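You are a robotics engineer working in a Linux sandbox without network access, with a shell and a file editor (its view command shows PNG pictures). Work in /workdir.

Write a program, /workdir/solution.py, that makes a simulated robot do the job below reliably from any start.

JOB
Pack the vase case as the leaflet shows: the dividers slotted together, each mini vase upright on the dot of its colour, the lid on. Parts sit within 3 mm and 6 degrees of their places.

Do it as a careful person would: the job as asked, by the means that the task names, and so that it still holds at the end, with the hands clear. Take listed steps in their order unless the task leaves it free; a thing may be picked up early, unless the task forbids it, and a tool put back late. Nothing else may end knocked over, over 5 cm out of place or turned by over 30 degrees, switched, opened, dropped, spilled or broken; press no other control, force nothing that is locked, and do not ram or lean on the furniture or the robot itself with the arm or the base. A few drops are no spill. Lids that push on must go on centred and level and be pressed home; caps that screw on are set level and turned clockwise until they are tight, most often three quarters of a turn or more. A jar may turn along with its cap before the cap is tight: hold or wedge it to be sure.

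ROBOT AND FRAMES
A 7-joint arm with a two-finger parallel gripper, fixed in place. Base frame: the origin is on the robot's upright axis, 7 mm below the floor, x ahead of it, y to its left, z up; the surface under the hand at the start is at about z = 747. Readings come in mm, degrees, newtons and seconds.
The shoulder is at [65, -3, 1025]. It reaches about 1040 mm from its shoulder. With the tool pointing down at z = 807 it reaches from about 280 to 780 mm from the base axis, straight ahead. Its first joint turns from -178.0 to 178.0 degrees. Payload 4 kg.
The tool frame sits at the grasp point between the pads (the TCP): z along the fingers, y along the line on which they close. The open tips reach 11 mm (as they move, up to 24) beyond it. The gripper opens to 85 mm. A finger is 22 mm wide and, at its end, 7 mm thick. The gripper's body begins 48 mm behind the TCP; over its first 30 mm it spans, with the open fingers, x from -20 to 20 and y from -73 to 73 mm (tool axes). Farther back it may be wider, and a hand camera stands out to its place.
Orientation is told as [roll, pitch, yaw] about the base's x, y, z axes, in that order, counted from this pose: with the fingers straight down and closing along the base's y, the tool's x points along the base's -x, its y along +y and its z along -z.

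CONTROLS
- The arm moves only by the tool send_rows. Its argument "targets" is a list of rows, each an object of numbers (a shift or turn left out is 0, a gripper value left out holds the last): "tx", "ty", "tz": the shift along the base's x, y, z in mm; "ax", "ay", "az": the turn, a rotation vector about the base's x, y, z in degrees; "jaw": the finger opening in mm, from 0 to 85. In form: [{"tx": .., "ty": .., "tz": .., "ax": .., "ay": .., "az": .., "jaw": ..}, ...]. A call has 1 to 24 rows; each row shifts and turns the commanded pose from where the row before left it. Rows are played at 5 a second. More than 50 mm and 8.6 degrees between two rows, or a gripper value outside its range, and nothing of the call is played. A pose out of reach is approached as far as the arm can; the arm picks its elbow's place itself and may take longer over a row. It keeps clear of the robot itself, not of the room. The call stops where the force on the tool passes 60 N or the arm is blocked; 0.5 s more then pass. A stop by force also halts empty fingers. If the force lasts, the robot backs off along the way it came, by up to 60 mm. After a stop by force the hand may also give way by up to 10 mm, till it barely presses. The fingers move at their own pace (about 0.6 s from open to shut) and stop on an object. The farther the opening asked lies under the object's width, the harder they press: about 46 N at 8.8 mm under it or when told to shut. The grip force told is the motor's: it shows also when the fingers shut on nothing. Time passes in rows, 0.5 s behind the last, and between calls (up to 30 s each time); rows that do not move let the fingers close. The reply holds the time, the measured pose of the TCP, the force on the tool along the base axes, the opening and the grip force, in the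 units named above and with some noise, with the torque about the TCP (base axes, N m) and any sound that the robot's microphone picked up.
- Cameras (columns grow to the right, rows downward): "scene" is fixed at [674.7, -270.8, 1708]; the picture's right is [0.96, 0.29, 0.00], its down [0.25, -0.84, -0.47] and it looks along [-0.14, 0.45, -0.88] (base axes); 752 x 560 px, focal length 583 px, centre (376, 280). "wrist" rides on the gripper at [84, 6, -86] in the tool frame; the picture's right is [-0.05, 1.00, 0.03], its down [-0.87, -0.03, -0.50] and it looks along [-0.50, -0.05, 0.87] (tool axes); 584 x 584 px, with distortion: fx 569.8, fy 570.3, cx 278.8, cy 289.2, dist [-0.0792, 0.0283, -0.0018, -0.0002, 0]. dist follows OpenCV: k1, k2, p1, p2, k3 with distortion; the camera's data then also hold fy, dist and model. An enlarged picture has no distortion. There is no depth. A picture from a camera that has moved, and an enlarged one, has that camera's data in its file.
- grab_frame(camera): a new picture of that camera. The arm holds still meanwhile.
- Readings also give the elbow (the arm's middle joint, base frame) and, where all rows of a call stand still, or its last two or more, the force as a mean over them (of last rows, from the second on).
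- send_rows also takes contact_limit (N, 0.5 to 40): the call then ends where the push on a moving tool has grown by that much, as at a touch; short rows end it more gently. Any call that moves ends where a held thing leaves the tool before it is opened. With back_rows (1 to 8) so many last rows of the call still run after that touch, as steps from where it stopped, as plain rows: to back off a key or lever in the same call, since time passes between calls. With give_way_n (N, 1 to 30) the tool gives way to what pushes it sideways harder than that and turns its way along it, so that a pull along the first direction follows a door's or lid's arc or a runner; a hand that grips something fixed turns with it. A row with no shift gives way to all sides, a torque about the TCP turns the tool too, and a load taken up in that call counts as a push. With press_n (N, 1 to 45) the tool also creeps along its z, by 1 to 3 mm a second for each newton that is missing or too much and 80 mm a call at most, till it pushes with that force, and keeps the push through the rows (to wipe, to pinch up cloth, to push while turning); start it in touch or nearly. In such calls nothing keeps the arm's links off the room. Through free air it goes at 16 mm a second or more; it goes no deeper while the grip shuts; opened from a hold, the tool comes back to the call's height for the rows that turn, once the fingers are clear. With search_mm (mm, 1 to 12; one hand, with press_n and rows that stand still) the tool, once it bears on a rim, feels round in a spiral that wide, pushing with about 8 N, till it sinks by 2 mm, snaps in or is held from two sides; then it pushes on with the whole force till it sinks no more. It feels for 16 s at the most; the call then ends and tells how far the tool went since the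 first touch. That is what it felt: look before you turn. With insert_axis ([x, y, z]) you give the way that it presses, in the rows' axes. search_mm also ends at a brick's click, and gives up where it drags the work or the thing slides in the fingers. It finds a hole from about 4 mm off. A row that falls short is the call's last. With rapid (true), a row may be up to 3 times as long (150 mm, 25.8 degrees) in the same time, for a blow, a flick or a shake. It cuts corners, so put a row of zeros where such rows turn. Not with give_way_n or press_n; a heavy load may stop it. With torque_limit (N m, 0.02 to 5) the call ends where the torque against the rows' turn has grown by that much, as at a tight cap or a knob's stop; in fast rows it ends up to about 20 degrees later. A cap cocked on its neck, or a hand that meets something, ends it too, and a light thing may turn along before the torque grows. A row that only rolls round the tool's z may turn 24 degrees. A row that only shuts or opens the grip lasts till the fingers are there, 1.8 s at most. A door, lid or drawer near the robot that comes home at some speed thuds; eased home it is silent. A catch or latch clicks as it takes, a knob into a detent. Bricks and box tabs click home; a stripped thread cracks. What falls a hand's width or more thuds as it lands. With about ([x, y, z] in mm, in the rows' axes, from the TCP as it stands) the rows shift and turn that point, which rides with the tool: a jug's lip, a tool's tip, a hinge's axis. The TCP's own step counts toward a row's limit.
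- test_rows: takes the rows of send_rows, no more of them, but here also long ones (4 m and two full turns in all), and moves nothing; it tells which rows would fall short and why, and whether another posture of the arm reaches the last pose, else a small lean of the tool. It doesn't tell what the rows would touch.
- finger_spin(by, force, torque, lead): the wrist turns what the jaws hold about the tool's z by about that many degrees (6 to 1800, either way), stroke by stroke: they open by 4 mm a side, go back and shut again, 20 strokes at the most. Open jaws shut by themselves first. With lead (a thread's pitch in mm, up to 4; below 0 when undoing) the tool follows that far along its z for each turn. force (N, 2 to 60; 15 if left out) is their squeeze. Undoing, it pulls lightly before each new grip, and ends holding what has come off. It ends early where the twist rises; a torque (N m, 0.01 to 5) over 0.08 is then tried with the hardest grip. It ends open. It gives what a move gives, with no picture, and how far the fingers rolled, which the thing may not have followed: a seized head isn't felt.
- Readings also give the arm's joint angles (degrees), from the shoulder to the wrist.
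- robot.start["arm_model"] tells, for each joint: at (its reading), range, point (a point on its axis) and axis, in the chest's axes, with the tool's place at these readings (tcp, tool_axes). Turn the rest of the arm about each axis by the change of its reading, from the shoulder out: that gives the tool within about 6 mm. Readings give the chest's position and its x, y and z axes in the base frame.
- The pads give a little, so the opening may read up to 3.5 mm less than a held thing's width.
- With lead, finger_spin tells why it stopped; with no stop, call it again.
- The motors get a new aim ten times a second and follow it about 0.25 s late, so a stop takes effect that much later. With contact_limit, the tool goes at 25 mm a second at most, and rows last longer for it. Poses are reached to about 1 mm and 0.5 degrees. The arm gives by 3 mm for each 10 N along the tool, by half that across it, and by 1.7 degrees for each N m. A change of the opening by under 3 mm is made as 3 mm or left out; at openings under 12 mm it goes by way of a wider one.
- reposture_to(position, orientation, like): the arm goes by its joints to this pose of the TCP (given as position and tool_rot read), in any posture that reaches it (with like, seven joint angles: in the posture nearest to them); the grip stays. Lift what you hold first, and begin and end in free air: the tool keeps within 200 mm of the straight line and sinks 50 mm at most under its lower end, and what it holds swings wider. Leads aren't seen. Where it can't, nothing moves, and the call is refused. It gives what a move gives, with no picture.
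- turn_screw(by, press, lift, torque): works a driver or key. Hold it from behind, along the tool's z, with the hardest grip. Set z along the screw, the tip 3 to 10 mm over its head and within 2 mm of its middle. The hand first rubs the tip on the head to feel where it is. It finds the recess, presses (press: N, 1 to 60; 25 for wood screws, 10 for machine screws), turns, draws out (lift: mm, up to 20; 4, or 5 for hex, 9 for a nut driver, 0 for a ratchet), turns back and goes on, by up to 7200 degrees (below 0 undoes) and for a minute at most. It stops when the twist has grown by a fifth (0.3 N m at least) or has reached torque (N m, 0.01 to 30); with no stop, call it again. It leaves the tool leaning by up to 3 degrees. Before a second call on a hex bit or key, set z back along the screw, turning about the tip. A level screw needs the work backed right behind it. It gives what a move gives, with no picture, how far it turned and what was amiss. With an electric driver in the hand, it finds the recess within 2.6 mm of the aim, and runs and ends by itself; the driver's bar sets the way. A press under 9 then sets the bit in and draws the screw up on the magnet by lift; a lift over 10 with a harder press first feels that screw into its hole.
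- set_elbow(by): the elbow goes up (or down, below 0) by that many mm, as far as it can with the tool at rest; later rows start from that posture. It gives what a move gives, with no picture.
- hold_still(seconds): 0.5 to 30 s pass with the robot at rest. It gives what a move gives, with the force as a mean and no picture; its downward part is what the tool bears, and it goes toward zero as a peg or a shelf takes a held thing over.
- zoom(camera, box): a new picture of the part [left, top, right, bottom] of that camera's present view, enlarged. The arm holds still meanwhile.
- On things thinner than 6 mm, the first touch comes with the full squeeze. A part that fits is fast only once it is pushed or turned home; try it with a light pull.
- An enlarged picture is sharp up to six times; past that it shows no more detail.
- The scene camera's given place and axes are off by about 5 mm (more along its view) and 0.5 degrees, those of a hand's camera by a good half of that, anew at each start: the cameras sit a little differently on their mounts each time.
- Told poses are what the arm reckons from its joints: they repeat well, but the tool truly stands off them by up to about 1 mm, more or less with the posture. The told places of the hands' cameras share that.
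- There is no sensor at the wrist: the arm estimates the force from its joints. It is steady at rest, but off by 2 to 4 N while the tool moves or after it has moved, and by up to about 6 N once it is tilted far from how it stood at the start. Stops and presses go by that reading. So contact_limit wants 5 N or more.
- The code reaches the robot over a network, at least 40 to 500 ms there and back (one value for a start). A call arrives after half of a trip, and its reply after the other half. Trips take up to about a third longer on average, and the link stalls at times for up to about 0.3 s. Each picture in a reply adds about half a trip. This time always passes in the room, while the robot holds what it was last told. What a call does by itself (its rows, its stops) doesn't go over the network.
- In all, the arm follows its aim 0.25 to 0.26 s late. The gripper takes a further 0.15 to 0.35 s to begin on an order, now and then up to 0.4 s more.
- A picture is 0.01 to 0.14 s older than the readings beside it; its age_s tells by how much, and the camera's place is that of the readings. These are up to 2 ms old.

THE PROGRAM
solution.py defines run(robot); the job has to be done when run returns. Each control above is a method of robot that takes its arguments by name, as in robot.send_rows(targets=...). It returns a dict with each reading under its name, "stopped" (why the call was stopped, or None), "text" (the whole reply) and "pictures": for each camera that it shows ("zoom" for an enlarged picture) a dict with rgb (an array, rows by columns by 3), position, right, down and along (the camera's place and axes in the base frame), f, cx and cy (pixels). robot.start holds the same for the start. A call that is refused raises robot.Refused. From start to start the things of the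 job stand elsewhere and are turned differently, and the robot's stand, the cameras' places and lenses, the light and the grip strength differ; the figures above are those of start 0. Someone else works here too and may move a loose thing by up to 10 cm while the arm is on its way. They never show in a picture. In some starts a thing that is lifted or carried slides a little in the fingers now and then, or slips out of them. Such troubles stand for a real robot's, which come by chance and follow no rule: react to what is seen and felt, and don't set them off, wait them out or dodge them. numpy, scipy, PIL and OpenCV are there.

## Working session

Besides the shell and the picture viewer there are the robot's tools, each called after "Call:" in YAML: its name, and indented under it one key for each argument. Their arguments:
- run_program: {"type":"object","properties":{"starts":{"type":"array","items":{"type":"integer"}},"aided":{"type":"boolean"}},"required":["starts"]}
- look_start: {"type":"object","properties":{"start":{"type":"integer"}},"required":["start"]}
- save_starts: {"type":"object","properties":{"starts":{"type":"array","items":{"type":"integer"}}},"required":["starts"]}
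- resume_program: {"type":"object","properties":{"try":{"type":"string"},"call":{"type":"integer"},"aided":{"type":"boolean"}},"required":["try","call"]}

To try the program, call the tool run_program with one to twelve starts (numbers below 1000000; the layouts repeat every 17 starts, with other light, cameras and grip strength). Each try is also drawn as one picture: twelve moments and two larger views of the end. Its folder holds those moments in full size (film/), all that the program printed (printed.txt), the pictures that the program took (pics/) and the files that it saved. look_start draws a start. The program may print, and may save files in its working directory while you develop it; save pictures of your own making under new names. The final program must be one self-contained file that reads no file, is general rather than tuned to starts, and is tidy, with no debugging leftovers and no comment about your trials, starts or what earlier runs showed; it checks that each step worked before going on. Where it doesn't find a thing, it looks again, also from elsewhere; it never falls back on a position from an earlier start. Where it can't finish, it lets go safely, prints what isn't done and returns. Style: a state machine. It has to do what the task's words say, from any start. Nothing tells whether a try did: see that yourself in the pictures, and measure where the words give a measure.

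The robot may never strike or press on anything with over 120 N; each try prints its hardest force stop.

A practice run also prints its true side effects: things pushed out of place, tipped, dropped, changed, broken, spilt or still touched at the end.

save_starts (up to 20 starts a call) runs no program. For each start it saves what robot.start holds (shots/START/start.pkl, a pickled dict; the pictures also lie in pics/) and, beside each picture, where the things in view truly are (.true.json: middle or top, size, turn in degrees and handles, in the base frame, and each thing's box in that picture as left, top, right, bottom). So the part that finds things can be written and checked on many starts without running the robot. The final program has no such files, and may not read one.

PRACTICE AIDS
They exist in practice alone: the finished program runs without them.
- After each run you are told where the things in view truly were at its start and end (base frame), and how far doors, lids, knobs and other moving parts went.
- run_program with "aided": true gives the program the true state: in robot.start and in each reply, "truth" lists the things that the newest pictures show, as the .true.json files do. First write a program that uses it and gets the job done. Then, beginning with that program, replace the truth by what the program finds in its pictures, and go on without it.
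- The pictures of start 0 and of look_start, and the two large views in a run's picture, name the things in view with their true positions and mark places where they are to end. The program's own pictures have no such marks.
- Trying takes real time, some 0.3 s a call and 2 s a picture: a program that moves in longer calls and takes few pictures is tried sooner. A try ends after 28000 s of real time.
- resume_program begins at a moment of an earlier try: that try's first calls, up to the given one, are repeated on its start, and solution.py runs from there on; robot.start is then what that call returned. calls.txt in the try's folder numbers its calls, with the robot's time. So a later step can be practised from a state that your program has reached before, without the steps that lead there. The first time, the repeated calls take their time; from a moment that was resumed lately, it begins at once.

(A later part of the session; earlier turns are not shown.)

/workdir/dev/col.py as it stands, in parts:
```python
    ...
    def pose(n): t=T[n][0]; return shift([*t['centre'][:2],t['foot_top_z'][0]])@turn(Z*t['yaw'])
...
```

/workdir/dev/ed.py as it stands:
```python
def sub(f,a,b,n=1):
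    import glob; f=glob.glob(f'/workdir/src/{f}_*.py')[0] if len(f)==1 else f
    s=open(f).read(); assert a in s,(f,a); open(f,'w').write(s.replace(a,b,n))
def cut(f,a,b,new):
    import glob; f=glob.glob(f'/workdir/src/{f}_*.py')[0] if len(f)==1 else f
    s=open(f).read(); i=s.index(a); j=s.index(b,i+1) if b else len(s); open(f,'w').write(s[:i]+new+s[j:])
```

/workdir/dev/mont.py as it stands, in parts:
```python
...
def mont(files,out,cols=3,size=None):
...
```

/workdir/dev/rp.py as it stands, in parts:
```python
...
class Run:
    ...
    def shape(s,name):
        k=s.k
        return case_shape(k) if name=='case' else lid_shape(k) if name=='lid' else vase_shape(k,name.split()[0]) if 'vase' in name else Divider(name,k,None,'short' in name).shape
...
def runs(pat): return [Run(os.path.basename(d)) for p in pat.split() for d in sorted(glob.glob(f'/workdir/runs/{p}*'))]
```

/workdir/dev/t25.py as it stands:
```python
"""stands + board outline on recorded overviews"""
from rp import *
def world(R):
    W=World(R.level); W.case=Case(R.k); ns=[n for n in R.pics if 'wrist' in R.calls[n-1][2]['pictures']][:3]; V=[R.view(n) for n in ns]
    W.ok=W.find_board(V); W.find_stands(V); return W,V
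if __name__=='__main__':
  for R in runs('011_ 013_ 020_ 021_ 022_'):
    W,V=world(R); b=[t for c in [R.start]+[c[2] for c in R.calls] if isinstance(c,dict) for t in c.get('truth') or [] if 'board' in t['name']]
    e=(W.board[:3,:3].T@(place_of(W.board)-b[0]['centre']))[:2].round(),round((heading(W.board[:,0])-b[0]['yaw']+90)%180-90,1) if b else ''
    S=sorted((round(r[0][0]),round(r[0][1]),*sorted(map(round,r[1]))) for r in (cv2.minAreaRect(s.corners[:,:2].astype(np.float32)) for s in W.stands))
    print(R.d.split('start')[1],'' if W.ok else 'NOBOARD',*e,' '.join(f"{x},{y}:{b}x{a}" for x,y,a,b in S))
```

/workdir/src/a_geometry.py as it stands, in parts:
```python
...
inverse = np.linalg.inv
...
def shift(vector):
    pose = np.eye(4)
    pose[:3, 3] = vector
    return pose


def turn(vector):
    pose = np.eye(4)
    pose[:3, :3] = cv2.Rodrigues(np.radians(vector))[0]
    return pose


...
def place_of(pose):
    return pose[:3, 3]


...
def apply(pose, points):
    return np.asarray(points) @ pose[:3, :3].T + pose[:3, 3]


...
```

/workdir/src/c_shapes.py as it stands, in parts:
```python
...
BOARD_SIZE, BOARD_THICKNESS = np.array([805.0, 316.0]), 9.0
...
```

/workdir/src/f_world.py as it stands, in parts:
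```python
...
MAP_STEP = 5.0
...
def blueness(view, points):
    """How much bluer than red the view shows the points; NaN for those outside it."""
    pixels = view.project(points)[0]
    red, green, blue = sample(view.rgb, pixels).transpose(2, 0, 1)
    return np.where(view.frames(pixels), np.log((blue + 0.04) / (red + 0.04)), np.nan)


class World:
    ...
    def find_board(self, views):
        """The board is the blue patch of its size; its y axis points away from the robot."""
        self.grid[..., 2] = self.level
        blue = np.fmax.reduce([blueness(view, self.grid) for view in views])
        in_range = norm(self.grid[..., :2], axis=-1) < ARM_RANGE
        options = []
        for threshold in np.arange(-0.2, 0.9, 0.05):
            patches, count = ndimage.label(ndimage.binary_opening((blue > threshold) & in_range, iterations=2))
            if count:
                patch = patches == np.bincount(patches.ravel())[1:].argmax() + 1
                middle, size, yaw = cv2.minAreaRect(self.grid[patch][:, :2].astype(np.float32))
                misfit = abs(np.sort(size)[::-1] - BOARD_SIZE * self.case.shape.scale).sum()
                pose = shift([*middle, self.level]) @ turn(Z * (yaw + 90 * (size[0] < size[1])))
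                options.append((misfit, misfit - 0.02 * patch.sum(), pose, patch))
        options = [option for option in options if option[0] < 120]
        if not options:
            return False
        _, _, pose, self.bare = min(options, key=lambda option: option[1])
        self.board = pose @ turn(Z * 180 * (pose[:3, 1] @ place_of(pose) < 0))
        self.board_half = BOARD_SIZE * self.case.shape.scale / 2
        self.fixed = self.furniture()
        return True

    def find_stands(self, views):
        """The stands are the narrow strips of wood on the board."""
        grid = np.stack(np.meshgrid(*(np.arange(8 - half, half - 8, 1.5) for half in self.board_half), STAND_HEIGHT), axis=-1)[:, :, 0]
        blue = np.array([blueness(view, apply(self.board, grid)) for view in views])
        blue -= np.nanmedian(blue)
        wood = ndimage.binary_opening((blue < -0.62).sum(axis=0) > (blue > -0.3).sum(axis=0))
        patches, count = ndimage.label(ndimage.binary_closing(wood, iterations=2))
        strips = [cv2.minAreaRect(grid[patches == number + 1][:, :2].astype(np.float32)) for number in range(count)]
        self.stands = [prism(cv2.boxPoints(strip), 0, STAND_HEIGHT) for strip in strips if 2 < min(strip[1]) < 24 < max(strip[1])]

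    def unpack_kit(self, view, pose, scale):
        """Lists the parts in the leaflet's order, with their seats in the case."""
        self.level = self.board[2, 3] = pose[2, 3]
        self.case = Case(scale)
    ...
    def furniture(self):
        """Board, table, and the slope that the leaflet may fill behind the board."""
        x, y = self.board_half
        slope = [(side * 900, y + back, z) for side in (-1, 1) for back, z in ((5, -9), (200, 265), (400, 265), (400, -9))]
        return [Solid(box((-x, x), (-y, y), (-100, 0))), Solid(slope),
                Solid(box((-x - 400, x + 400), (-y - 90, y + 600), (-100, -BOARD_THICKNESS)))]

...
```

```bash
cd /workdir && cat src/e_parts.py
```

```text
# ------------------------------------------------------------------- parts


@dataclass
class Grasp:
    tool: np.ndarray  # the tool in the frame of the held part
    width: float  # of the part between the pads
    opened: float  # the jaw on the way to the part
    shut: float
    cost: float
    bank: float = 0.0  # how far the closing fingers tip the part about its x
    bears: float = math.inf  # a gripper stronger than this has to close lightly

    @property
    def loose(self):
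        return self.width + 6

    def at(self, pose):
        """The tool pose for taking a part that has this pose."""
        hinge = Z * (5 if abs(self.bank) < 10 else 0)
        return pose @ shift(hinge) @ turn(X * self.bank) @ shift(-hinge) @ self.tool


def pinch(point, roll, pitch, depth, width):
    """The tool pose whose fingertips reach `depth` past a point of a part."""
    return shift(point) @ turn(Z * roll) @ turn(Y * pitch) @ DOWN @ shift(Z * (depth - fingertip(width)))


class Part:
    """A thing of the job. Its frame is at the middle of its foot, z up."""
    needed, needed_in_space = 0.7, 0.62  # support at which a sighting counts, in one view and in several
    good_sides, best_slant = (), 18
    freedom = FLAT_ON_BOARD
    restarts = box((0, -5, 5), (0, -5, 5), (0,))
    play = np.array([4, 1, 4, 3, 12, 12.0])  # how it can shift in the fingers, along the tool's axes
    slides = box((0, -4, 4, -8, 8), (0,), (0, 5))
    ups = ((Z, 5),)  # its directions that may point up at rest, and within how many degrees they seem to
    give = 0.0  # share of its width by which the grip may squash it
    berth = 1.0  # how many times the usual room it is given while it stands loose
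    seat_play = FLAT_ON_BOARD  # how it can shift in its seat
    hover = 0.0  # height over its seat from which it is aimed
    entered = 3.5  # height over its seat below which it is past all edges
    slack = (1, 1, 1)  # how far to rub it along x and y and about z
    tolerance = 2.2  # how far beside its seat it may be let go
    press = 0.0  # force with which it is pushed home

    def __init__(self, name, shape, seat=None):
        self.name, self.shape, self.seat = name, shape, seat
        self.any_light = self.seated_shape = shape
        self.pose = None  # where it was seen last
        self.missing = True
        self.packed = False

    def standing(self, point, yaw):
        return self.shape.resting(turn(Z * yaw), point)

    def best_side(self, bearing):
        """The side from which it shows best, counted from the far side."""
        return min((wrap(heading(self.pose[:3, 0]) + side - bearing) for side in self.good_sides), key=abs, default=0)

    def refit(self, view, world):
        """Fits the part near its pose, from several starts so as not to settle on a neighbouring edge."""
        blockers = world.blockers(self)
        return world.settled(view, self, best_of(fit([view], self.shape, self.pose @ shift(step), self.freedom, 3.5, blockers)
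                                                 for step in self.restarts))

    def tumbled(self, views, world, mark, point, attitudes):
        """Sightings of the part with its mark at a point, in any of these attitudes."""
        guesses = [shift(point) @ attitude @ shift(-mark) for attitude in attitudes]
        return recognise(views, self.shape, guesses, ANYHOW, 11, world.blockers(self), tries=12)

    def refit_held(self, view, tool, in_hand, squash, blockers):
        """Fits the part in the fingers, where it may have slid."""
        shape = self.shape.squashed(in_hand[1, :3], np.clip(squash, 0, self.give))
        return best_of(fit([view], shape, tool @ shift(slide) @ in_hand, self.play, 2.4, blockers, tool)
                       for slide in self.slides)

    def stopovers(self, world):
        """Lists of poses in which it may be put down to be taken anew, the better kind first."""
        yaws = range(0, 360 // len(self.shape.symmetries), 30)
        return [[self.standing(place, yaw) for place in world.free_places(self) for yaw in yaws]]

    def distrust(self, grasp, penalty):
        """Raises the cost of all grasps that put the fingers where this one does."""
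        for other in self.grasps:
            if gap(other.tool, grasp.tool)[0] < 1 and abs(other.tool[:3, 1] @ grasp.tool[:3, 1]) > 0.99:
                other.cost += penalty

    def rubbing(self):
        """Small shifts and turns that cover all ways in which it may be off its seat."""
        time = np.linspace(0, 2 * math.pi, 48)
        steps = np.zeros((len(time), 6))
        steps[:, [0, 1, 5]] = np.sin(time[:, None] * [2, 5, 3]) * self.slack
        return steps


class Case(Part):
    needed = 0.55

    def __init__(self, scale):
        super().__init__("case", case_shape(scale))
        self.colours = None  # of the dots, in the order of CELLS

    def sightings(self, view, world):
        """Any two neighbouring dots, or packed vases, suggest where the case is."""
        scale = self.shape.scale
        marks = np.vstack([spots(view, colour, world.mark_height(colour), 16, 3) for colour in VASE_ORDER])
        marks = marks[world.on_table(marks)] * [1, 1, 0] + Z * world.level
        cells = CELLS * [scale, scale, 0]
        options = []
        for (a, b), (c, d) in itertools.product(itertools.combinations(marks, 2), itertools.combinations(cells, 2)):
            if norm(c - d) < 1.1 * CELL * scale and abs(norm(a - b) - norm(c - d)) < 8:
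                guess = shift((a + b) / 2) @ turn(Z * (heading(b - a) - heading(d - c))) @ shift(-(c + d) / 2)
                apart = norm(apply(guess, cells)[:, None] - marks, axis=2).min(axis=1)
                options.append((np.minimum(apart, 15).sum(), guess))
        guesses = [self.by_colours(view, guess, world)
                   for misfit, guess in sorted(options, key=lambda option: option[0])[:16] if misfit < 58]
        return recognise([view], self.shape, guesses, ABOUT_LEVEL, 9)

    def by_colours(self, view, pose, world):
        """The pose, turned the way round in which the colours match."""
        if self.colours is None:
            return pose
        columns = [VASE_ORDER.index(colour) for colour in self.colours]
        return max((pose @ twin for twin in self.shape.symmetries),
                   key=lambda twin: self.colour_table(view, twin, world)[range(len(CELLS)), columns].sum())

    def fill(self, vases):
        self.shape = self.seated_shape = case_shape(self.shape.scale, [inverse(self.pose) @ vase.pose for vase in vases])

    def colour_table(self, view, pose, world):
        """How much each cell (rows) shows each colour (columns)."""
        ring = at_height(rectangle(6, 6), 0)
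        table = np.zeros((len(CELLS), len(VASE_ORDER)))
        for column, colour in enumerate(VASE_ORDER):
            middles = apply(pose, CELLS * self.shape.scale) * [1, 1, 0] + Z * world.mark_height(colour)
            table[:, column] = sample(view.paint(colour), view.project(middles[:, None] + ring)[0]).mean(axis=1)
        return table ** 2


class Divider(Part):
    needed, needed_in_space = 0.62, 0.82
    good_sides, best_slant = (-120, -90, -60, 60, 90, 120), 25
    play = np.array([0.01, 0.5, 0.01, 0.1, 0.01, 0.2])
    slides = [0 * X]
    ups = ((Z, 2), (Y, 10), (-Y, 10))
    berth = 2.5
    seat_play = np.array([0.2, 5, 0.1, 0.1, 0.1, 50])
    hover = RIM - FLOOR + 8
    entered = 9.0
    slack = (0.8, 1, 0.8)
    press = 8.0

    def __init__(self, name, scale, seat, crosswise):
        self.half = (SHORT_HALF if crosswise else LONG_HALF) * scale
        self.crosswise = crosswise
        slots = (0,) if crosswise else (-CELL / 2, CELL / 2)
        shape, self.any_light, seated = divider_shapes(scale, self.half / scale, slots, slots_up=not crosswise)
        super().__init__(name, shape, seat)
        self.seated_shape = seated

    def sightings(self, view, world):
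        """Each straight white edge may be the top or the foot of a divider."""
        height = DIVIDER_HEIGHT * self.shape.scale
        guesses = []
        for pixels in view.white_lines():
            for z in (0, height):
                a, b = view.on_level(pixels, world.level + z) - Z * z
                if 25 < norm(b - a) < 2 * self.half + 10 and world.on_table(np.array([a, b])).all():
                    inward = unit(b - a) * (self.half - 2)
                    guesses += [self.standing(middle, heading(b - a)) for middle in (a + inward, b - inward)]
        seen = recognise([view], self.shape, guesses, FLAT_ON_BOARD, 4, tries=10)
        return [sighting for sighting in seen if self.ends_show(view, sighting.pose)]

    def sightings_in_space(self, views, world, near):
        """Any free edge on which the views agree may be a long side of the divider, however it lies."""
        ends = np.vstack([space_lines(*pair) for pair in itertools.combinations(views, 2)])
        ends = ends[(abs(ends - near - Z * 30) < [250, 250, 62]).all(axis=(1, 2))]
        worth = (sum(on_lines(view, ends) for view in views) - 2.5) * np.sqrt(norm(ends[:, 1] - ends[:, 0], axis=1))
        edges = []
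        for a, b in ends[np.argsort(-worth)[:(worth > 0).sum()]]:
            new = all(norm(apply(inverse(edge), [a, b])[:, 1:], axis=1).max() > 3 for edge in edges)
            if new and norm(b - a) < 2 * self.half + 5 and world.clearance((a + b)[None] / 2, self) > 0.7:
                edges.append(shift((a + b) / 2) @ turn(Z * heading(b - a)) @ turn(Y * (angle_between(unit(b - a), Z) - 90)))

        def best(guesses, tries):
            free = [guess for guess in guesses if world.clearance(self.shape.centre(guess)[None], self) > -1]
            return recognise(views, self.any_light, free, ANYHOW, 3.8, world.blockers(self), tries)

        rough = best([edge @ turn(X * roll) for edge in edges[:25] for roll in range(0, 360, 15)], tries=10)
        flip = shift(2 * self.shape.middle) @ turn(X * 180)
        changes = [shift(X * x) @ way_up for x in np.arange(-self.half, self.half, 4) for way_up in (np.eye(4), flip)]
        return [seen for sighting in rough for seen in best([sighting.pose @ change for change in changes], tries=2)]

    def ends_show(self, view, pose):
        """Whether the white stops at both ends, so that this is no piece of something longer."""
        top = DIVIDER_HEIGHT * self.shape.scale - 2
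        points = apply(pose, [[(side * (self.half + x), 0, top) for x in (-8, -5, 5, 8)] for side in (-1, 1)])
        colours = sample(view.rgb, view.project(points)[0])
        change = norm(colours[:, :2].mean(axis=1) - colours[:, 2:].mean(axis=1), axis=1)
        return view.shows(points.reshape(-1, 3)).all() and change.min() > 0.15

    def grasps(self):
        """By the faces, with one tip in the camera's view and the fingers clear of the crossings; or by the edges."""
        top = DIVIDER_HEIGHT * self.shape.scale
        offsets = (25, 33, 18) if self.crosswise else (12, 45, 58)
        slants = [(0, bank) for bank in (*np.arange(-7.5, 8, 1.5), -16, 16, -24, 24)]
        slants += itertools.product((-15, 15, -30, 30), (0, -7, 7))
        grasps = []
        for twin in self.shape.symmetries:
            for x, (pitch, bank) in itertools.product(offsets, slants):
                cost = abs(x - offsets[0]) + 12 * abs(bank) + 4 * abs(pitch)
                grasps.append(Grasp(twin @ pinch((-x, 0, top), 0, pitch, 15, 2), 2, max(13, 1.5 * abs(bank)), 0, cost, bank))
            grasps += [Grasp(twin @ pinch((-x, 0, top), 0, 0, 10, 2), 2, 8, 0, 25) for x in offsets]
            for x, end, pitch in itertools.product(np.arange(self.half - 8, 5, -14), (-1, 1), (0, -15, 15, -30, 30)):
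                tool = twin @ shift((end * x, 0, top / 2)) @ turn(X * 90) @ pinch(0 * X, 0, pitch, 5.5 - 0.1 * abs(pitch), top)
                grasps += [Grasp(tool @ turn(Z * roll), top, top + 8, top, x + 3 * abs(pitch), bears=0) for roll in (0, 180)]
        return grasps

    def pushes(self):
        """Where the shut fingers can push it when it lies flat, and one step of that; from the ground under its middle."""
        beside = DIVIDER_HEIGHT * self.shape.scale / 2 + FINGER
        ways = [(-X * (self.half + FINGER), 90, shift(X * 10)), (-Y * beside, 0, shift(Y * 10))]
        for end in (-1, 1):
            pivot = shift(-X * end * self.half / 2)
            ways.append((X * end * (self.half - 13) - Y * beside, 0, pivot @ turn(Z * end * 10) @ inverse(pivot)))
        return [(twin @ pinch(point, roll + flip, 0, 0, 0), twin @ step @ inverse(twin))
                for point, roll, step in ways for flip in (0, 180) for twin in self.shape.symmetries]

    def stopovers(self, world):
        """Held by its edges, it is laid across a corner of the lid, where the fingers can get at its faces."""
        lid, scale = world.parts[-1], self.shape.scale
        flat = turn(Z * 90) @ turn(X * 90) @ shift(-self.shape.middle)
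        poses = [lid.pose @ shift(corner * scale) @ turn(Z * (heading(np.sign(corner)) + askew)) @ flat
                 for corner in at_height(rectangle(*(LID_HALF - 11)), LID_TOP + 1) for askew in (0, -25, 25) if not lid.missing]
        return super().stopovers(world) + [[pose for pose in poses if world.clearance(apply(pose, self.shape.skin), self, lid) > 5]]

    def tip(self, in_hand):
        """The lower corner of the end that the camera sees, in the tool frame."""
        return max(apply(in_hand, [(side * self.half, 0, 2) for side in (-1, 1)]), key=lambda corner: corner[0])

    def slide(self, view, tool, in_hand, colour):
        """How far it has slid lengthwise, read from where its tip ends in front of a dot of that colour."""
        slides = np.arange(-12, 12, 0.2)
        points = self.tip(in_hand) + box(slides, (-4.5, 0, 4.5), (0,)).reshape(-1, 3, 3)
        left, middle, right = sample(view.paint(colour), view.project(apply(tool, points))[0]).T
        covered = 0.55 * np.minimum(left, right) - middle
        return slides[np.argmax(np.cumsum(covered) - 0.05 * abs(slides))]


class Vase(Part):
    freedom = ANY_WAY
    restarts = [0 * X, 4 * X, -4 * X, 4 * Y, -4 * Y]
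    give = 0.07
    hover = VASE_HEIGHT + 8
    tolerance = 1.6

    def __init__(self, colour, scale, seat):
        super().__init__(f"{colour} vase", vase_shape(scale, colour), seat)
        self.colour = colour

    def sightings(self, view, world):
        seen = []
        for spot in spots(view, self.colour, world.level + 27, 24, 5):
            if not world.on_table(spot):
                continue
            foot = spot * [1, 1, 0] + Z * world.grounds(self, spot)[0]
            seen += recognise([view], self.shape, [self.standing(foot, yaw) for yaw in (0, 30, 60)], ANY_WAY, 12)
            if max(sighting.support for sighting in seen) < 0.85:
                attitudes = [turn(Z * yaw) @ turn(Y * lean) @ turn(Z * roll) for yaw in range(0, 360, 30)
                             for lean in (20, 90) for roll in (-21, 21)]
                attitudes += [turn(Z * yaw) @ turn(Y * 180) for yaw in (0, 30, 60)]
                guesses = [self.shape.resting(attitude, foot) for attitude in attitudes]
                seen += recognise([view], self.shape, guesses, ANY_WAY, 10, tries=10)
        return sorted(seen, key=lambda sighting: -sighting.merit)

    def sightings_in_space(self, views, world, near):
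        attitudes = [turn(Z * yaw) @ turn(Y * lean) @ turn(Z * roll) for lean in range(0, 181, 30)
                     for yaw in range(0, 360, 30 if lean % 180 else 360) for roll in (0, 30, 60)]
        return self.tumbled(views, world, self.shape.middle, lump(views, self.colour, near, 24), attitudes)

    def stopovers(self, world):
        attitudes = [turn(Z * yaw) @ turn(Y * 92) @ turn(Z * roll) for yaw in range(0, 360, 30) for roll in (-21, 21)]
        lying = [self.shape.resting(attitude, place) for place in world.free_places(self) for attitude in attitudes]
        return super().stopovers(world) + [lying]

    def grasps(self):
        """Across two corners, which leaves room in a full case; lightly, for the vase is paper."""
        scale = self.shape.scale
        grasps = []
        for roll in np.arange(0, 360, 22.5):
            if roll % 90 == 0:
                continue
            by_corners = roll % 90 == 45
            width = (43 if by_corners else 40.5) * scale
            for pitch in (0, 15, 25, 35, 45, 60, 70, 90, 105, 120, 135):
                height = np.interp(pitch, (0, 15, 45, 60), (DIVIDER_HEIGHT * scale + 12, 38, 33, 28))
                for side, (room, depth) in itertools.product({-pitch, pitch}, ((17, 9), (10, 9), (10, 4))):
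                    cost = pitch + 30 * (not by_corners) + (17 - room) * 3 + (9 - depth) * 16
                    tool = pinch(Z * height, roll, side, depth, width)
                    grasps.append(Grasp(tool, width, width + room, width - 5.2, cost, bears=65))
        return grasps


class Lid(Part):
    needed, needed_in_space = 0.45, 0.45
    good_sides, best_slant = (-130, -50, 50, 130), 35
    play = np.array([3, 0.5, 0.3, 0.1, 2, 0.1])
    hover = FLOOR + VASE_HEIGHT - LEDGE + 8
    entered = 5.0
    slack = (1.2, 1, 0.7)
    press = 15.0

    def __init__(self, scale, seat):
        super().__init__("lid", lid_shape(scale), seat)

    def sightings(self, view, world):
        seen = []
        for spot in spots(view, "handle", world.level + 55, 12, 6):
            if world.on_table(spot):
                guesses = [self.standing(spot - Z * 55, yaw) for yaw in range(0, 180, 9)]
                seen += recognise([view], self.shape, guesses, FLAT_ON_BOARD, 9, tries=2)
        return sorted(seen, key=lambda sighting: -sighting.merit)

    def sightings_in_space(self, views, world, near):
        tilts = [0 * X, *(axis * angle for axis in (X, Y) for angle in (-30, -15, 15, 30))]
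        attitudes = [turn(Z * yaw) @ turn(tilt) for yaw in range(0, 180, 9) for tilt in tilts]
        handle = Z * (LID_TOP + HANDLE_TOP) / 2 * self.shape.scale
        return self.tumbled(views, world, handle, lump(views, "handle", near + Z * 35, 12), attitudes)

    def grasps(self):
        scale = self.shape.scale
        tips = Z * (LID_TOP * scale + 3)
        return [Grasp(pinch(tips, roll, 0, 0, width * scale), width * scale, width + 16, width * scale - 8, width)
                for roll, width in ((0, 17.3), (180, 17.3), (90, 30.3), (270, 30.3))]
```

```bash
cd /workdir && cat src/b_arm.py; grep -n "^def \|^class \|^    def \|^[A-Z_, ]* =" src/a_geometry.py src/c_shapes.py src/d_vision.py | cut -d: -f3- | cut -c1-150
```

```text
# --------------------------------------------------------------------- arm

WIDE_OPEN = 85.0
FINGER = 7.5  # its thickness
ROW_KEYS = ("tx", "ty", "tz", "ax", "ay", "az")
MAX_ROWS = 24
LIGHT_SQUEEZE = 1.9


class Trouble(Exception):
    """A step did not work as planned."""


def fingertip(opening):
    """How far the fingertips reach beyond the TCP; they swing on 57.5 mm links."""
    return math.sqrt(57.5 ** 2 - (opening / 2 - 5.5) ** 2) - 33.0


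def hand_solids(opening):
    """Fingers, palm, wrist and cameras in the tool frame."""
    inner, tip = opening / 2, fingertip(opening)
    knuckle = max(61.0, inner + 31)
    sections = [(11, [(inner, tip), (inner + FINGER, tip), (inner + FINGER, tip - 38), (inner, tip - 38)]),
                (13, [(inner + 5, tip - 18), (inner + 13, tip - 18), (inner + 31, tip - 46), (inner + 5, tip - 46)]),
                (20, [(inner + 2, tip - 39), (inner + 31, tip - 46), (knuckle, -58), (knuckle, -95), (8, -80)])]
    fingers = [[(x, side * y, z) for x in (-half, half) for y, z in section]
               for side in (-1, 1) for half, section in sections]
    body = [box((-38, 38), (-43, 43), (-150, -68)), box((-47, 47), (-47, 47), (-330, -150)),
            box((38, 110), (-24, 24), (-135, -72)), box((38, 95), (-50, 50), (-215, -155)),
            box((-72, -38), (-25, 25), (-165, -100))]
    return [Solid(corners) for corners in fingers + body]


class Arm:
    """Moves the tool by poses and keeps track of the pose it was last told."""

    def __init__(self, robot):
        self.robot = robot
        self.strength = 0.0  # the hardest grip so far
        self.read(robot.start)
        self.aim = self.pose.copy()
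        self.jaw = WIDE_OPEN
        model = robot.start["arm_model"]
        joints = np.array(model["point"])
        self.shoulder = np.array([*joints[0, :2], joints[1, 2]]) + robot.start["chest position"]
        self.upper_arm = norm(joints[3] - joints[1])
        self.forearm = norm(joints[5] - joints[3])
        self.hand = norm(model["tcp"] - joints[5])

    def read(self, reply):
        self.pose = shift(reply["position"])
        self.pose[:3, :3] = Rotation.from_euler("xyz", reply["tool_rot"], degrees=True).as_matrix() @ DOWN[:3, :3]
        self.joints = np.array(reply["joint angles"])
        self.force = np.array(reply["contact_force"])
        self.opening = reply["gripper_width"]
        self.squeeze = reply["finger_force"]
        self.strength = max(self.strength, self.squeeze)

    def to_wrist(self, pose):
        return place_of(pose) - self.hand * pose[:3, 2] - self.shoulder

    def posture(self, pose):
        """The joint angles for a pose, with the elbow straight up."""
        wrist = self.to_wrist(pose)
        a, b = self.upper_arm, self.forearm
        bend = math.acos(np.clip((wrist @ wrist - a * a - b * b) / (2 * a * b), -1, 1))
        rise = math.asin(unit(wrist)[2]) + math.atan2(b * math.sin(bend), a + b * math.cos(bend))
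        outward = unit(wrist * [1, 1, 0])
        forearm = outward * math.cos(rise - bend) + Z * math.sin(rise - bend)
        hinge = unit(np.cross(forearm, pose[:3, 2]))
        return np.array([heading(wrist), 90 - math.degrees(rise), 0.0, math.degrees(bend),
                         -angle_about(forearm, np.cross(Z, outward), hinge), angle_between(forearm, pose[:3, 2]),
                         -angle_about(pose[:3, 2], hinge, -pose[:3, 1])])

    def reaches(self, pose):
        _, _, _, elbow, roll, wrist, twist = self.posture(pose)
        return 16 < elbow < 139 and abs(roll) < 115 and 14 < wrist < 110 and abs(twist) < 155

    def drawn_in(self, pose):
        """The pose, moved toward the shoulder by as little as it takes to reach it."""
        inward = unit((self.shoulder - place_of(pose)) * [1, 1, 0])
        return next(filter(self.reaches, (shift(inward * way) @ pose for way in range(0, 80, 4))), pose)

    def raise_elbow(self):
        """Takes up the elbow-up posture that all planning assumes; the tool must be in free air."""
        like = np.clip(self.posture(self.aim), -165, 165)
        orientation = Rotation.from_matrix((self.aim @ DOWN)[:3, :3]).as_euler("xyz", degrees=True)
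        try:
            self.read(self.robot.reposture_to(position=place_of(self.aim).tolist(),
                                              orientation=orientation.tolist(), like=like.tolist()))
        except self.robot.Refused:
            self.read(self.robot.set_elbow(by=200))

    def twist_and_lean(self, pose):
        """An attitude as the turn of the last joint, roughly, and the lean from straight down."""
        lean = swing(-Z, pose[:3, 2])
        yaw = heading((turn(-lean) @ pose)[:3, 0])
        twist = self.posture(pose)[6]
        return np.array([twist + wrap(yaw - heading(place_of(pose) - self.shoulder) - twist), *lean])

    def line(self, start, end, stride):
        """Poses along a straight line, turning the way round that the last joint allows."""
        first, last = self.twist_and_lean(start), self.twist_and_lean(end)
        if abs(first[0]) > 150 and abs(first[0] - self.joints[6]) > 250:
            first[0] -= math.copysign(360, first[0])
        if abs(wrap(last[0] - first[0])) < 20:
            last[0] = first[0] + wrap(last[0] - first[0])

        def between(share):
            place = place_of(start) + share * (place_of(end) - place_of(start))
            twist, *lean = first + share * (last - first)
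            return shift(place) @ turn(lean) @ turn(Z * (twist + heading(place - self.shoulder) + 180)) @ DOWN

        count = max(1, math.ceil(gap(start, end)[0] / stride))
        while True:
            poses = [between((i + 1) / count) for i in range(count)]
            sharpest = max(gap(a, b)[1] for a, b in zip([start] + poses, poses))
            if sharpest < 8.3:
                return poses
            count = math.ceil(count * sharpest / 8.0)

    def play(self, poses, **options):
        """Sends one row for each pose. Returns why the arm stopped early, or None."""
        for first in range(0, len(poses), MAX_ROWS):
            way = [self.aim] + poses[first:first + MAX_ROWS]
            steps = [np.r_[place_of(b) - place_of(a), turn_of(b @ inverse(a))] for a, b in zip(way, way[1:])]
            rows = [dict(zip(ROW_KEYS, step.tolist()), jaw=float(self.jaw)) for step in steps]
            reply = self.robot.send_rows(targets=rows, **options)
            self.read(reply)
            self.aim = way[-1]
            if reply["stopped"] or "out of reach" in reply["text"]:
                self.aim = self.stopping_point(way)
                return reply["stopped"] or "out of reach"
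        return None

    def stopping_point(self, way):
        """After a stop, the commanded pose lies on the way, as far along as the tool got."""
        options = []
        for a, b in zip(way, way[1:]):
            step = place_of(b) - place_of(a)
            share = np.clip((place_of(self.pose) - place_of(a)) @ step / max(step @ step, 1e-9), 0, 1)
            options.append(shift(share * step) @ a @ turn(share * turn_of(inverse(a) @ b)))
        nearest = min(options, key=lambda pose: sum(gap(pose, self.pose)))
        return nearest if max(gap(nearest, self.pose)) < 1.5 else self.pose.copy()

    def move(self, *goals, stride=45.0):
        """Goes through free air, by way of all the goals."""
        poses = [self.aim]
        for goal in goals:
            poses += self.line(poses[-1], goal, stride)
        reason = self.play(poses[1:])
        if reason:
            raise Trouble(f"the arm did not arrive: {reason}")
        error = inverse(self.aim) @ self.pose
        trust = 1.0 if max(gap(self.aim, self.pose)) > 2 else 0.2
        self.aim = self.aim @ displacement(trust * np.r_[place_of(error), turn_of(error)])

    def feel(self, goal, limit=6.0, stride=5.0):
        """Goes slowly toward the goal. Returns whether something stopped it."""
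        return self.play(self.line(self.aim, goal, stride), contact_limit=limit) is not None

    def set_jaw(self, opening):
        self.jaw = float(np.clip(opening, 0, WIDE_OPEN))
        self.play([self.aim])

    def close_lightly(self, width):
        """Shuts a little farther each time, till the pads just press. Short strokes are not exact, so each is long."""
        for opening in np.arange(width + 2.2, width - 4, -0.3):
            self.set_jaw(opening + 5)
            self.set_jaw(opening)
            if self.squeeze > LIGHT_SQUEEZE and self.steady_squeeze() > LIGHT_SQUEEZE:
                return

    def steady_squeeze(self):
        readings = []
        for _ in range(3):
            self.set_jaw(self.jaw)
            readings.append(self.squeeze)
        return np.mean(readings)

    def holds(self, width):
        """Whether a thing of about this width is between the pads."""
        if self.opening > self.jaw + 0.7:
            return self.opening < width + 4
        return self.jaw > 0 and self.steady_squeeze() > LIGHT_SQUEEZE / 2


VASE_ORDER = ("yellow", "orange", "red", "purple", "blue", "green")  # steps 4 and 5 of the leaflet
TABLE_HEIGHT = 747.0  # as the job gives it; good for the first looks only
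X, Y, Z = np.eye(3)
DOWN = np.diag([-1.0, 1.0, -1.0, 1.0])  # the tool at roll = pitch = yaw = 0
def shift(vector):
def turn(vector):
def displacement(six):
def place_of(pose):
def attitude_of(pose):
def turn_of(pose):
def apply(pose, points):
def unit(vectors):
def wrap(angle):
def heading(vector):
def angle_between(a, b):
def angle_about(axis, a, b):
def swing(a, b):
def lean_of(pose):
def gap(a, b):
def box(xs, ys, zs):
def rectangle(half_x, half_y):
def at_height(outline, z):
class Solid:
    def __init__(self, corners):
    def distance(self, points):
    def hides(self, eye, points, margin=0.0, depth=1.0):
    def creases(self):
    def skin(self, spacing):
CELL = 50.0
INSIDE = np.array([75.1, 50.1])  # half the length and width of the case's floor
FLOOR, LEDGE, RIM = 6.0, 24.0, 32.9
LONG_HALF, SHORT_HALF, DIVIDER_HEIGHT = 74.5, 49.5, 29.0
VASE_HEIGHT = 54.0
LID_HALF, LID_TOP, HANDLE_TOP = np.array([83.3, 58.1]), 44.5, 61.4
BOARD_SIZE, BOARD_THICKNESS = np.array([805.0, 316.0]), 9.0
STAND_HEIGHT = 8.0
CELLS = np.array([(i * CELL, j * CELL / 2, FLOOR) for i in (-1, 0, 1) for j in (-1, 1)])
def prism(outline, low, high):
def sides(outline, z):
def level_edges(outline, z, facing):
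def posts(outline, low, high):
def prism_edges(outline, low, high):
def border(a, b, face, outward):
class Edges:
class Shape:
    def __init__(self, scale, solids, groups, folds, clear=()):
    def outline(self, eye):
    def squashed(self, axis, share):
    def centre(self, pose):
    def resting(self, attitude, point):
    def twin_near(self, pose, other):
def mouth_edges(pose=np.eye(4)):
def case_shape(scale, vases=()):
def divider_shapes(scale, half, slots, slots_up):
    def stood(edges):
def vase_shape(scale, colour):
    def fourfold(*points):
def lid_shape(scale):
HUES = {"red": (-22, 12), "orange": (17, 35), "yellow": (41, 66),
GAMMA = 1.4  # with this contrast a blurred edge stays in its place
FLAT_ON_BOARD = np.array([50, 50, 0.5, 0.15, 0.15, 50.0])
ABOUT_LEVEL = np.array([50, 50, 4, 1, 1, 50.0])
ANY_WAY = np.array([50, 50, 4, 10, 10, 50.0])
ANYHOW = np.full(6, 50.0)
UNSURE = np.array([50, 50, 50, 3, 3, 50.0])
class View:
    def __init__(self, picture, correction=np.eye(4)):
    def eye(self):
    def project(self, points):
    def rays(self, pixels):
    def on_level(self, pixels, z):
    def frames(self, pixels, margin=4):
    def shows(self, points, blockers=()):
    def lines(self):
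    def white_lines(self):
    def paint(self, name):
    def mix_paint(self, name):
def sample(image, pixels):
def edges_near(view, shape, pose, span, shown):
class Match:
    def __init__(self, views, shape, pose, span, blockers):
    def misses(self, pose):
    def hits(self, pose, slack=0.45):
class Sighting:
    def error(self):
def best_of(sightings):
def fit(views, shape, guess, freedom, span, blockers=(), axes=np.eye(4)):
def recognise(views, shape, guesses, freedom, span, blockers=(), tries=4):
    def promise(guess):
def space_lines(first, second, least=15.0):
    def cut(view, rays, other, planes):
def on_lines(view, ends):
def spots(view, paint, z, radius, count):
    def mean(reach):
def lump(views, paint, middle, radius):
```

```bash
cd /workdir/dev && cat > t26.py <<'E'
from t25 import *
ims=[]
for R in runs('022_start13 022_start121 020_start106 021_start106'):
    if R.d.endswith('131') or R.d.endswith('133'): continue
    W,V=world(R)
    blue=np.fmax.reduce([blueness(v,W.grid) for v in V])
    im=cv2.applyColorMap(np.clip((np.nan_to_num(blue,nan=-1)+1)*110,0,255).astype(np.uint8),cv2.COLORMAP_JET)
    im[W.bare^ndimage.binary_erosion(W.bare)]=255
    ii,jj=np.nonzero(W.bare); im=im[max(ii.min()-20,0):ii.max()+20,max(jj.min()-20,0):jj.max()+20]
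    s=max(im.shape[:2]); o=np.zeros((s,s,3),np.uint8); o[:im.shape[0],:im.shape[1]]=im
    ims+= [cv2.resize(o,(400,400),interpolation=cv2.INTER_NEAREST), cv2.resize((np.clip(V[1].rgb,0,1)**(1/1.4)*255).astype(np.uint8)[...,::-1],(400,400))]
mont(ims,'/workdir/v/a.jpg',4)
E
python t26.py
```

```text
(no output)
```

View /workdir/v/a.jpg

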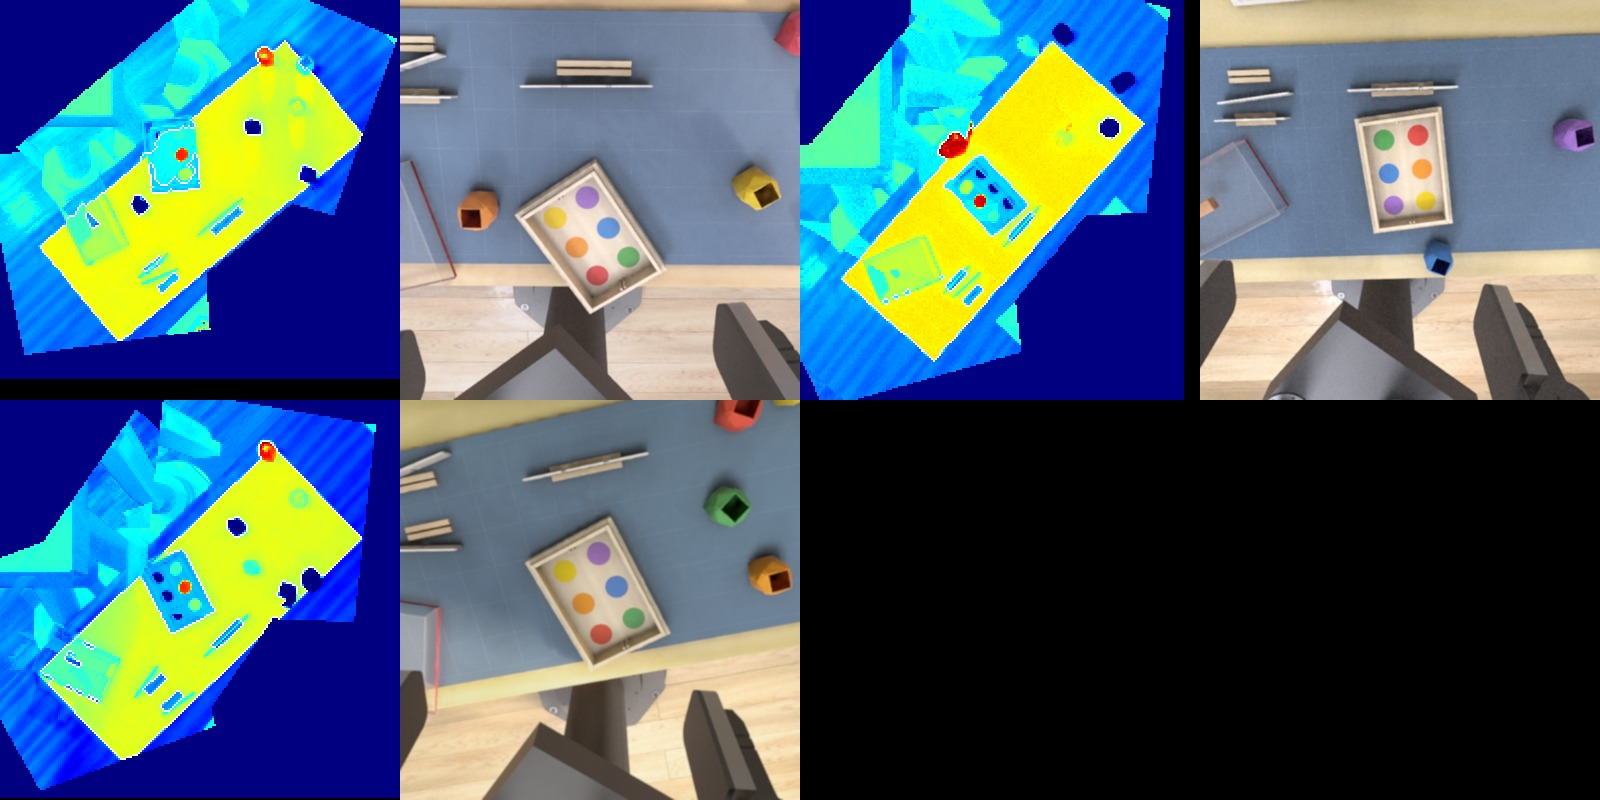

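```bash
cd /workdir/dev && python - <<'E'
from ed import *
sub('f','''        self.board = pose @ turn(Z * 180 * (pose[:3, 1] @ place_of(pose) < 0))
        self.board_half = BOARD_SIZE * self.case.shape.scale / 2
        self.fixed = self.furniture()
        return True
''','''        self.board_half = BOARD_SIZE * self.case.shape.scale / 2
        self.board = self.squared_up(pose @ turn(Z * 180 * (pose[:3, 1] @ place_of(pose) < 0)))
        self.fixed = self.furniture()
        return True

    def squared_up(self, board):
        """The board's pose, fitted to the straight stretches of its patch's rim."""
        rim = self.grid[ndimage.binary_dilation(self.bare) ^ ndimage.binary_erosion(self.bare)]

        def moved(x):
            return board @ shift(x * [1, 1, 0]) @ turn(x * Z)

        def misses(x):
            return (abs(apply(inverse(moved(x)), rim)[:, :2]) - self.board_half).max(axis=1)

        return moved(least_squares(misses, np.zeros(3), loss="cauchy", f_scale=MAP_STEP).x)
''')
E
python t25.py | cut -c1-110
```

```text
0  [-0.  0.] -0.0 -211,61:58x16 -211,119:58x15 0,94:86x16 26,-85:39x22 284,-140:34x14
1  [1. 2.] 0.1 -262,-141:38x19 -214,120:58x16 -213,61:60x20 0,96:87x18
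10  [-1.  0.] 0.3 -328,-129:38x20 -207,61:57x13 -207,116:57x15 -1,93:82x16
13  [ 1. -1.] 0.2 -261,-122:38x18 -214,121:58x16 -212,64:58x14 0,97:84x16
14  [1. 0.] -0.5 -335,-97:39x20 -281,-135:28x5 -216,63:58x15 -216,120:58x18 -2,97:87x16
2  [-0. -1.] -0.5 -204,62:57x14 -204,116:54x12 -7,58:32x12 0,94:84x15
3  [1. 1.] -0.4 -325,-76:28x21 -278,-75:32x15 -209,117:57x15 -208,67:58x4 1,95:84x16
5  [-0. -0.] 0.3 -322,-81:35x22 -293,-116:60x15 -211,119:58x18 -210,62:60x15 -1,97:86x16
7  [-1. -1.] 0.3 -216,122:58x15 -169,-45:88x4 1,100:90x18
8  [ 1. -1.] -0.2 -205,61:57x13 -205,115:58x19 0,94:82x14
0  [-0.  0.] -0.0 -211,61:58x16 -211,119:58x15 0,95:86x18 35,-81:45x23 283,-140:36x14
1  [1. 2.] 0.1 -261,-141:40x21 -214,120:58x16 -213,61:60x20 0,96:87x18
10  [-1.  0.] 0.3 -328,-129:38x20 -207,61:57x14 -207,116:57x15 0,93:82x16
12  [-0.  1.] -0.2 -297,-103:35x16 -210,119:58x16 -209,63:57x16 1,96:84x16
13  [ 0. -1.] 0.2 -261,-122:38x18 -214,121:58x16 -212,64:58x14 1,97:85x15
14  [1. 0.] -0.5 -335,-96:39x20 -281,-135:28x5 -216,63:58x15 -216,120:58x18 -2,96:87x15
7  [-1. -1.] 0.3 -216,122:58x15 -169,-30:73x3 1,100:90x18
8  [ 1. -1.] -0.3 -206,114:57x18 -205,61:56x14 0,94:81x13
102  [-0.  0.] 0.0 -211,61:58x16 -211,118:58x16 -24,-119:59x15 0,94:84x16 27,-80:33x17 282,-140:36x14
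105  [-0.  1.] -0.3 -360,-52:70x5 -330,-75:29x19 -282,-136:34x5 -245,-94:55x6 -208,61:60x15 -208,117:58x15 1,9
106  [-0. -0.] -0.0 -319,-119:39x22 -259,-96:114x10 -216,62:60x18 -216,123:60x16 0,98:87x15
108  [-1. -1.] 0.3 -211,62:58x14 -211,119:58x18 0,95:87x16 53,-34:24x21
111  [1. 0.] 0.3 -218,123:60x18 -216,65:63x16 1,98:90x20
113  [-1.  0.] -0.0 -342,-42:71x5 -309,-117:32x22 -288,-41:33x3 -229,-64:28x4 -204,59:56x16 -203,113:57x16 0,9
104  [ 0. -1.] -0.4 -268,-65:26x21 -204,60:58x14 -204,116:56x16 0,93:82x15
107  [-1. -1.] 0.3 -273,12:26x3 -234,-47:35x3 -211,63:58x14 -211,118:58x16 1,97:85x15
109  [-1. -1.] 0.2 -277,-59:27x21 -216,123:58x16 -215,64:60x18 0,100:85x15
114  [-0. -1.] -0.1 -210,63:57x16 -210,118:57x16 0,96:87x16
13  [ 0. -1.] 0.2 -258,-123:37x19 -213,121:57x16 -212,64:58x14 0,97:84x15
8  [ 1. -1.] -0.2 -204,61:57x15 -204,115:57x18 0,93:82x13
121  [-0. -1.] -0.5 -204,61:57x14 -203,116:56x16 2,93:84x15
129  [-0.  1.] 0.3 -375,-131:32x12 -207,116:58x18 -206,61:63x16 0,92:86x18
13  [ 1. -1.] 0.2 -258,-123:37x19 -214,121:58x16 -212,64:58x14 0,97:84x15
131  [-0.  1.] -0.2 -300,-104:36x21 -237,-101:31x3 -211,63:58x16 -211,118:58x16 1,96:86x16
133  [ 0. -0.] -0.5 -333,-95:38x19 -214,65:58x15 -214,120:58x18 -1,97:87x14
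8  [ 1. -1.] -0.2 -206,61:57x14 -206,115:57x16 0,93:81x15
```

```bash
cd /workdir/dev && cat t13.py t20.py x2.py; cat tr.sh seg.sh; wc -l debug.py summ.py
```

```text
"""planner on true layouts"""
from tv import *
import json,sys,os
class Rb:
    def __init__(s,st): s.start=st
def setup(n):
    st=pickle.load(open(f'../shots/{n}/start.pkl','rb')); T=json.load(open(f'../shots/{n}/pics/000_scene.true.json'))['things']
    T+=[t for t in json.load(open(f'../shots/{n}/pics/000_wrist.true.json'))['things'] if not any(t['centre']==u['centre'] for u in T)]
    P=Packer(Rb(st)); W=P.world; g=lambda k:[t for t in T if k in t['name']]
    c=[t for t in T if t['name']=='vase case'][0]; k=c['size'][0]/171.5; W.level=c['foot_top_z'][0]
    W.case=Case(k); ok=W.find_board([View(st['pictures']['scene'])])
    W.unpack_kit(View(st['pictures']['scene']),tpose(c),k)
    for p in W.parts:
        ts=g(p.name.split()[-2]) if p.name!='lid' else g('lid')
        if 'second' in p.name: ts=ts[1:]
        p.t=ts[0] if ts else None
        if ts: W.put(p,tpose(ts[0]))
    return P,ok
if __name__=='__main__':
  for n in sorted(map(int,os.listdir('../shots')),key=lambda n:(n%17,n)):
    P,ok=setup(n); W=P.world; out=[f"{n}",'' if ok else 'NOBOARD',f"case r{norm((place_of(W.case.pose)-P.arm.shoulder)[:2]):.0f}"]
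    for p in W.parts:
        if p.t is None: out.append(p.name[:5]+'?'); continue
        if 'vase' not in p.name:
            d=place_of(p.pose)-P.arm.shoulder; s=f"{p.name[:3]} r{norm(d[:2]):.0f} a{abs((heading(p.pose[:,0])-heading(d)+90)%180-90):.0f}"
            try: pl=P.planner.choose(p); t=inverse(pl.grasp.tool); s+=f" x{t[0,3]:.0f}"+(f" p{180-lean_of(t):.0f}" if lean_of(t)<179 else '')+('' if pl.final else ' STOP')
            except Trouble: s+=' FAIL'
            out.append(s)
        p.pose=W.seat_of(p); p.packed=True
    print(' | '.join(o for o in out if o))
"""flat dividers anywhere: simulate plan chains"""
from t13 import *
from multiprocessing import Pool
def trial(a):
    n,seed=a; rng=np.random.default_rng(seed); P,ok=setup(n); W=P.world; pl=P.planner; k=rng.integers(0,3)
    for p in W.parts[:k]: p.pose=W.seat_of(p); p.packed=True
    v=W.parts[k]
    if v.pose is None or W.parts[-1].missing: return ''
    for _ in range(100):
        s=rng.random(); q=v.shape.resting(turn(Z*(heading(v.pose[:,0])+rng.normal(0,40)))@turn(X*rng.choice([-90,90])),(place_of(v.pose)*s+(1-s)*place_of(W.case.pose)+rng.normal(0,20,3))*[1,1,0]+Z*W.level)
        if W.clearance(apply(q,v.shape.skin)+Z*3,v)>2: break
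    W.put(v,q); out=f"{n} {v.name[:3]} c{W.clearance(apply(q,v.shape.skin)+Z*15,v):.0f}:"
    for i in range(5):
        t=time.time()
        try: plan=pl.choose(v)
        except Trouble: return out+f' FAIL {time.time()-t:.0f}s'
        out+=f" w{plan.grasp.width:.0f}b{plan.grasp.bank}>{lean_of(plan.goal):.0f}({time.time()-t:.0f}s)"
        if plan.final: return out+str(P.arm.posture(plan.grasp.at(v.pose))[3:].round())
        W.put(v,shift([*rng.normal(0,1.5,2),0])@plan.goal@turn(rng.normal(0,1,3)))
    return out+' LOOP'
if __name__=='__main__':
    with Pool(os.cpu_count()) as p: print('\n'.join(p.map(trial,[(n,n+100*s) for n in range(17) for s in range(1)])))

class Packer(Packer):
    def carry(self):
        part,arm,W=self.part,self.arm,self.world
        if not hasattr(self,'rng'): self.rng=np.random.default_rng(int(abs(W.case.pose[0,3])*1000)); self.had=set()
        rng=self.rng; first=part not in self.had; self.had.add(part)
        if not first or rng.random()>{Divider:.7,Vase:.4,Lid:1}[type(part)]: return super().carry()
        pts=np.vstack([hand_points(round(arm.jaw)),apply(self.in_hand,part.shape.skin)])
        way=self.planner.route(shift(Z*part.hover)@self.goal(),pts); line=arm.line(way[0],way[2],5)
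        s=1-rng.random()**1.6; tool=line[min(int(s*len(line)),len(line)-1)]@turn(rng.normal(0,2,3))
        if isinstance(part,Divider) and rng.random()<.6: tool=shift(Z*5)@tool@turn(X*rng.choice([-12,12]))
        arm.move(way[0],way[1],tool,stride=25); jaw=arm.jaw; arm.set_jaw(jaw+22); arm.set_jaw(jaw)
        log('DROP',part.name,len(self.robot.calls),place_of(arm.pose@self.in_hand))
        raise Trouble(f"DROP {part.name} {s:.2f}")
#!/bin/bash
# tr.sh run [from] [n]
sed -n "/^   #${2:-1} /,\$p" /workdir/runs/$1/log.txt | awk '/^[A-Z]+ /{st=$1} /TROUBLE|^      study.*False|^  plan/{print} /^  = / && st=="FIND"{print}' | sed 's/  */ /g; s/\[ /[/g; s/ \]/]/g; s/the //g; s/ divider//; s/ short//; s/TROUBLE //; s/\([0-9]\)\.[0-9]*/\1/g; s/arm did not arrive: //' | cut -c1-95 | head -${3:-40}
#!/bin/bash
# seg.sh run from to
sed -n "/^   #$2 /,/^   #$3 /p" /workdir/runs/$1/log.txt | grep -v "fit settled" | sed 's/  */ /g; s/send_rows //; s/lim=None //; s/ t=[0-9.]*//; s/, / /g; s/stopped in row/STOP/; s/the force on the tool changed.*/force/' | cut -c1-${4:-150}
  97 debug.py
  12 summ.py
 109 total
```

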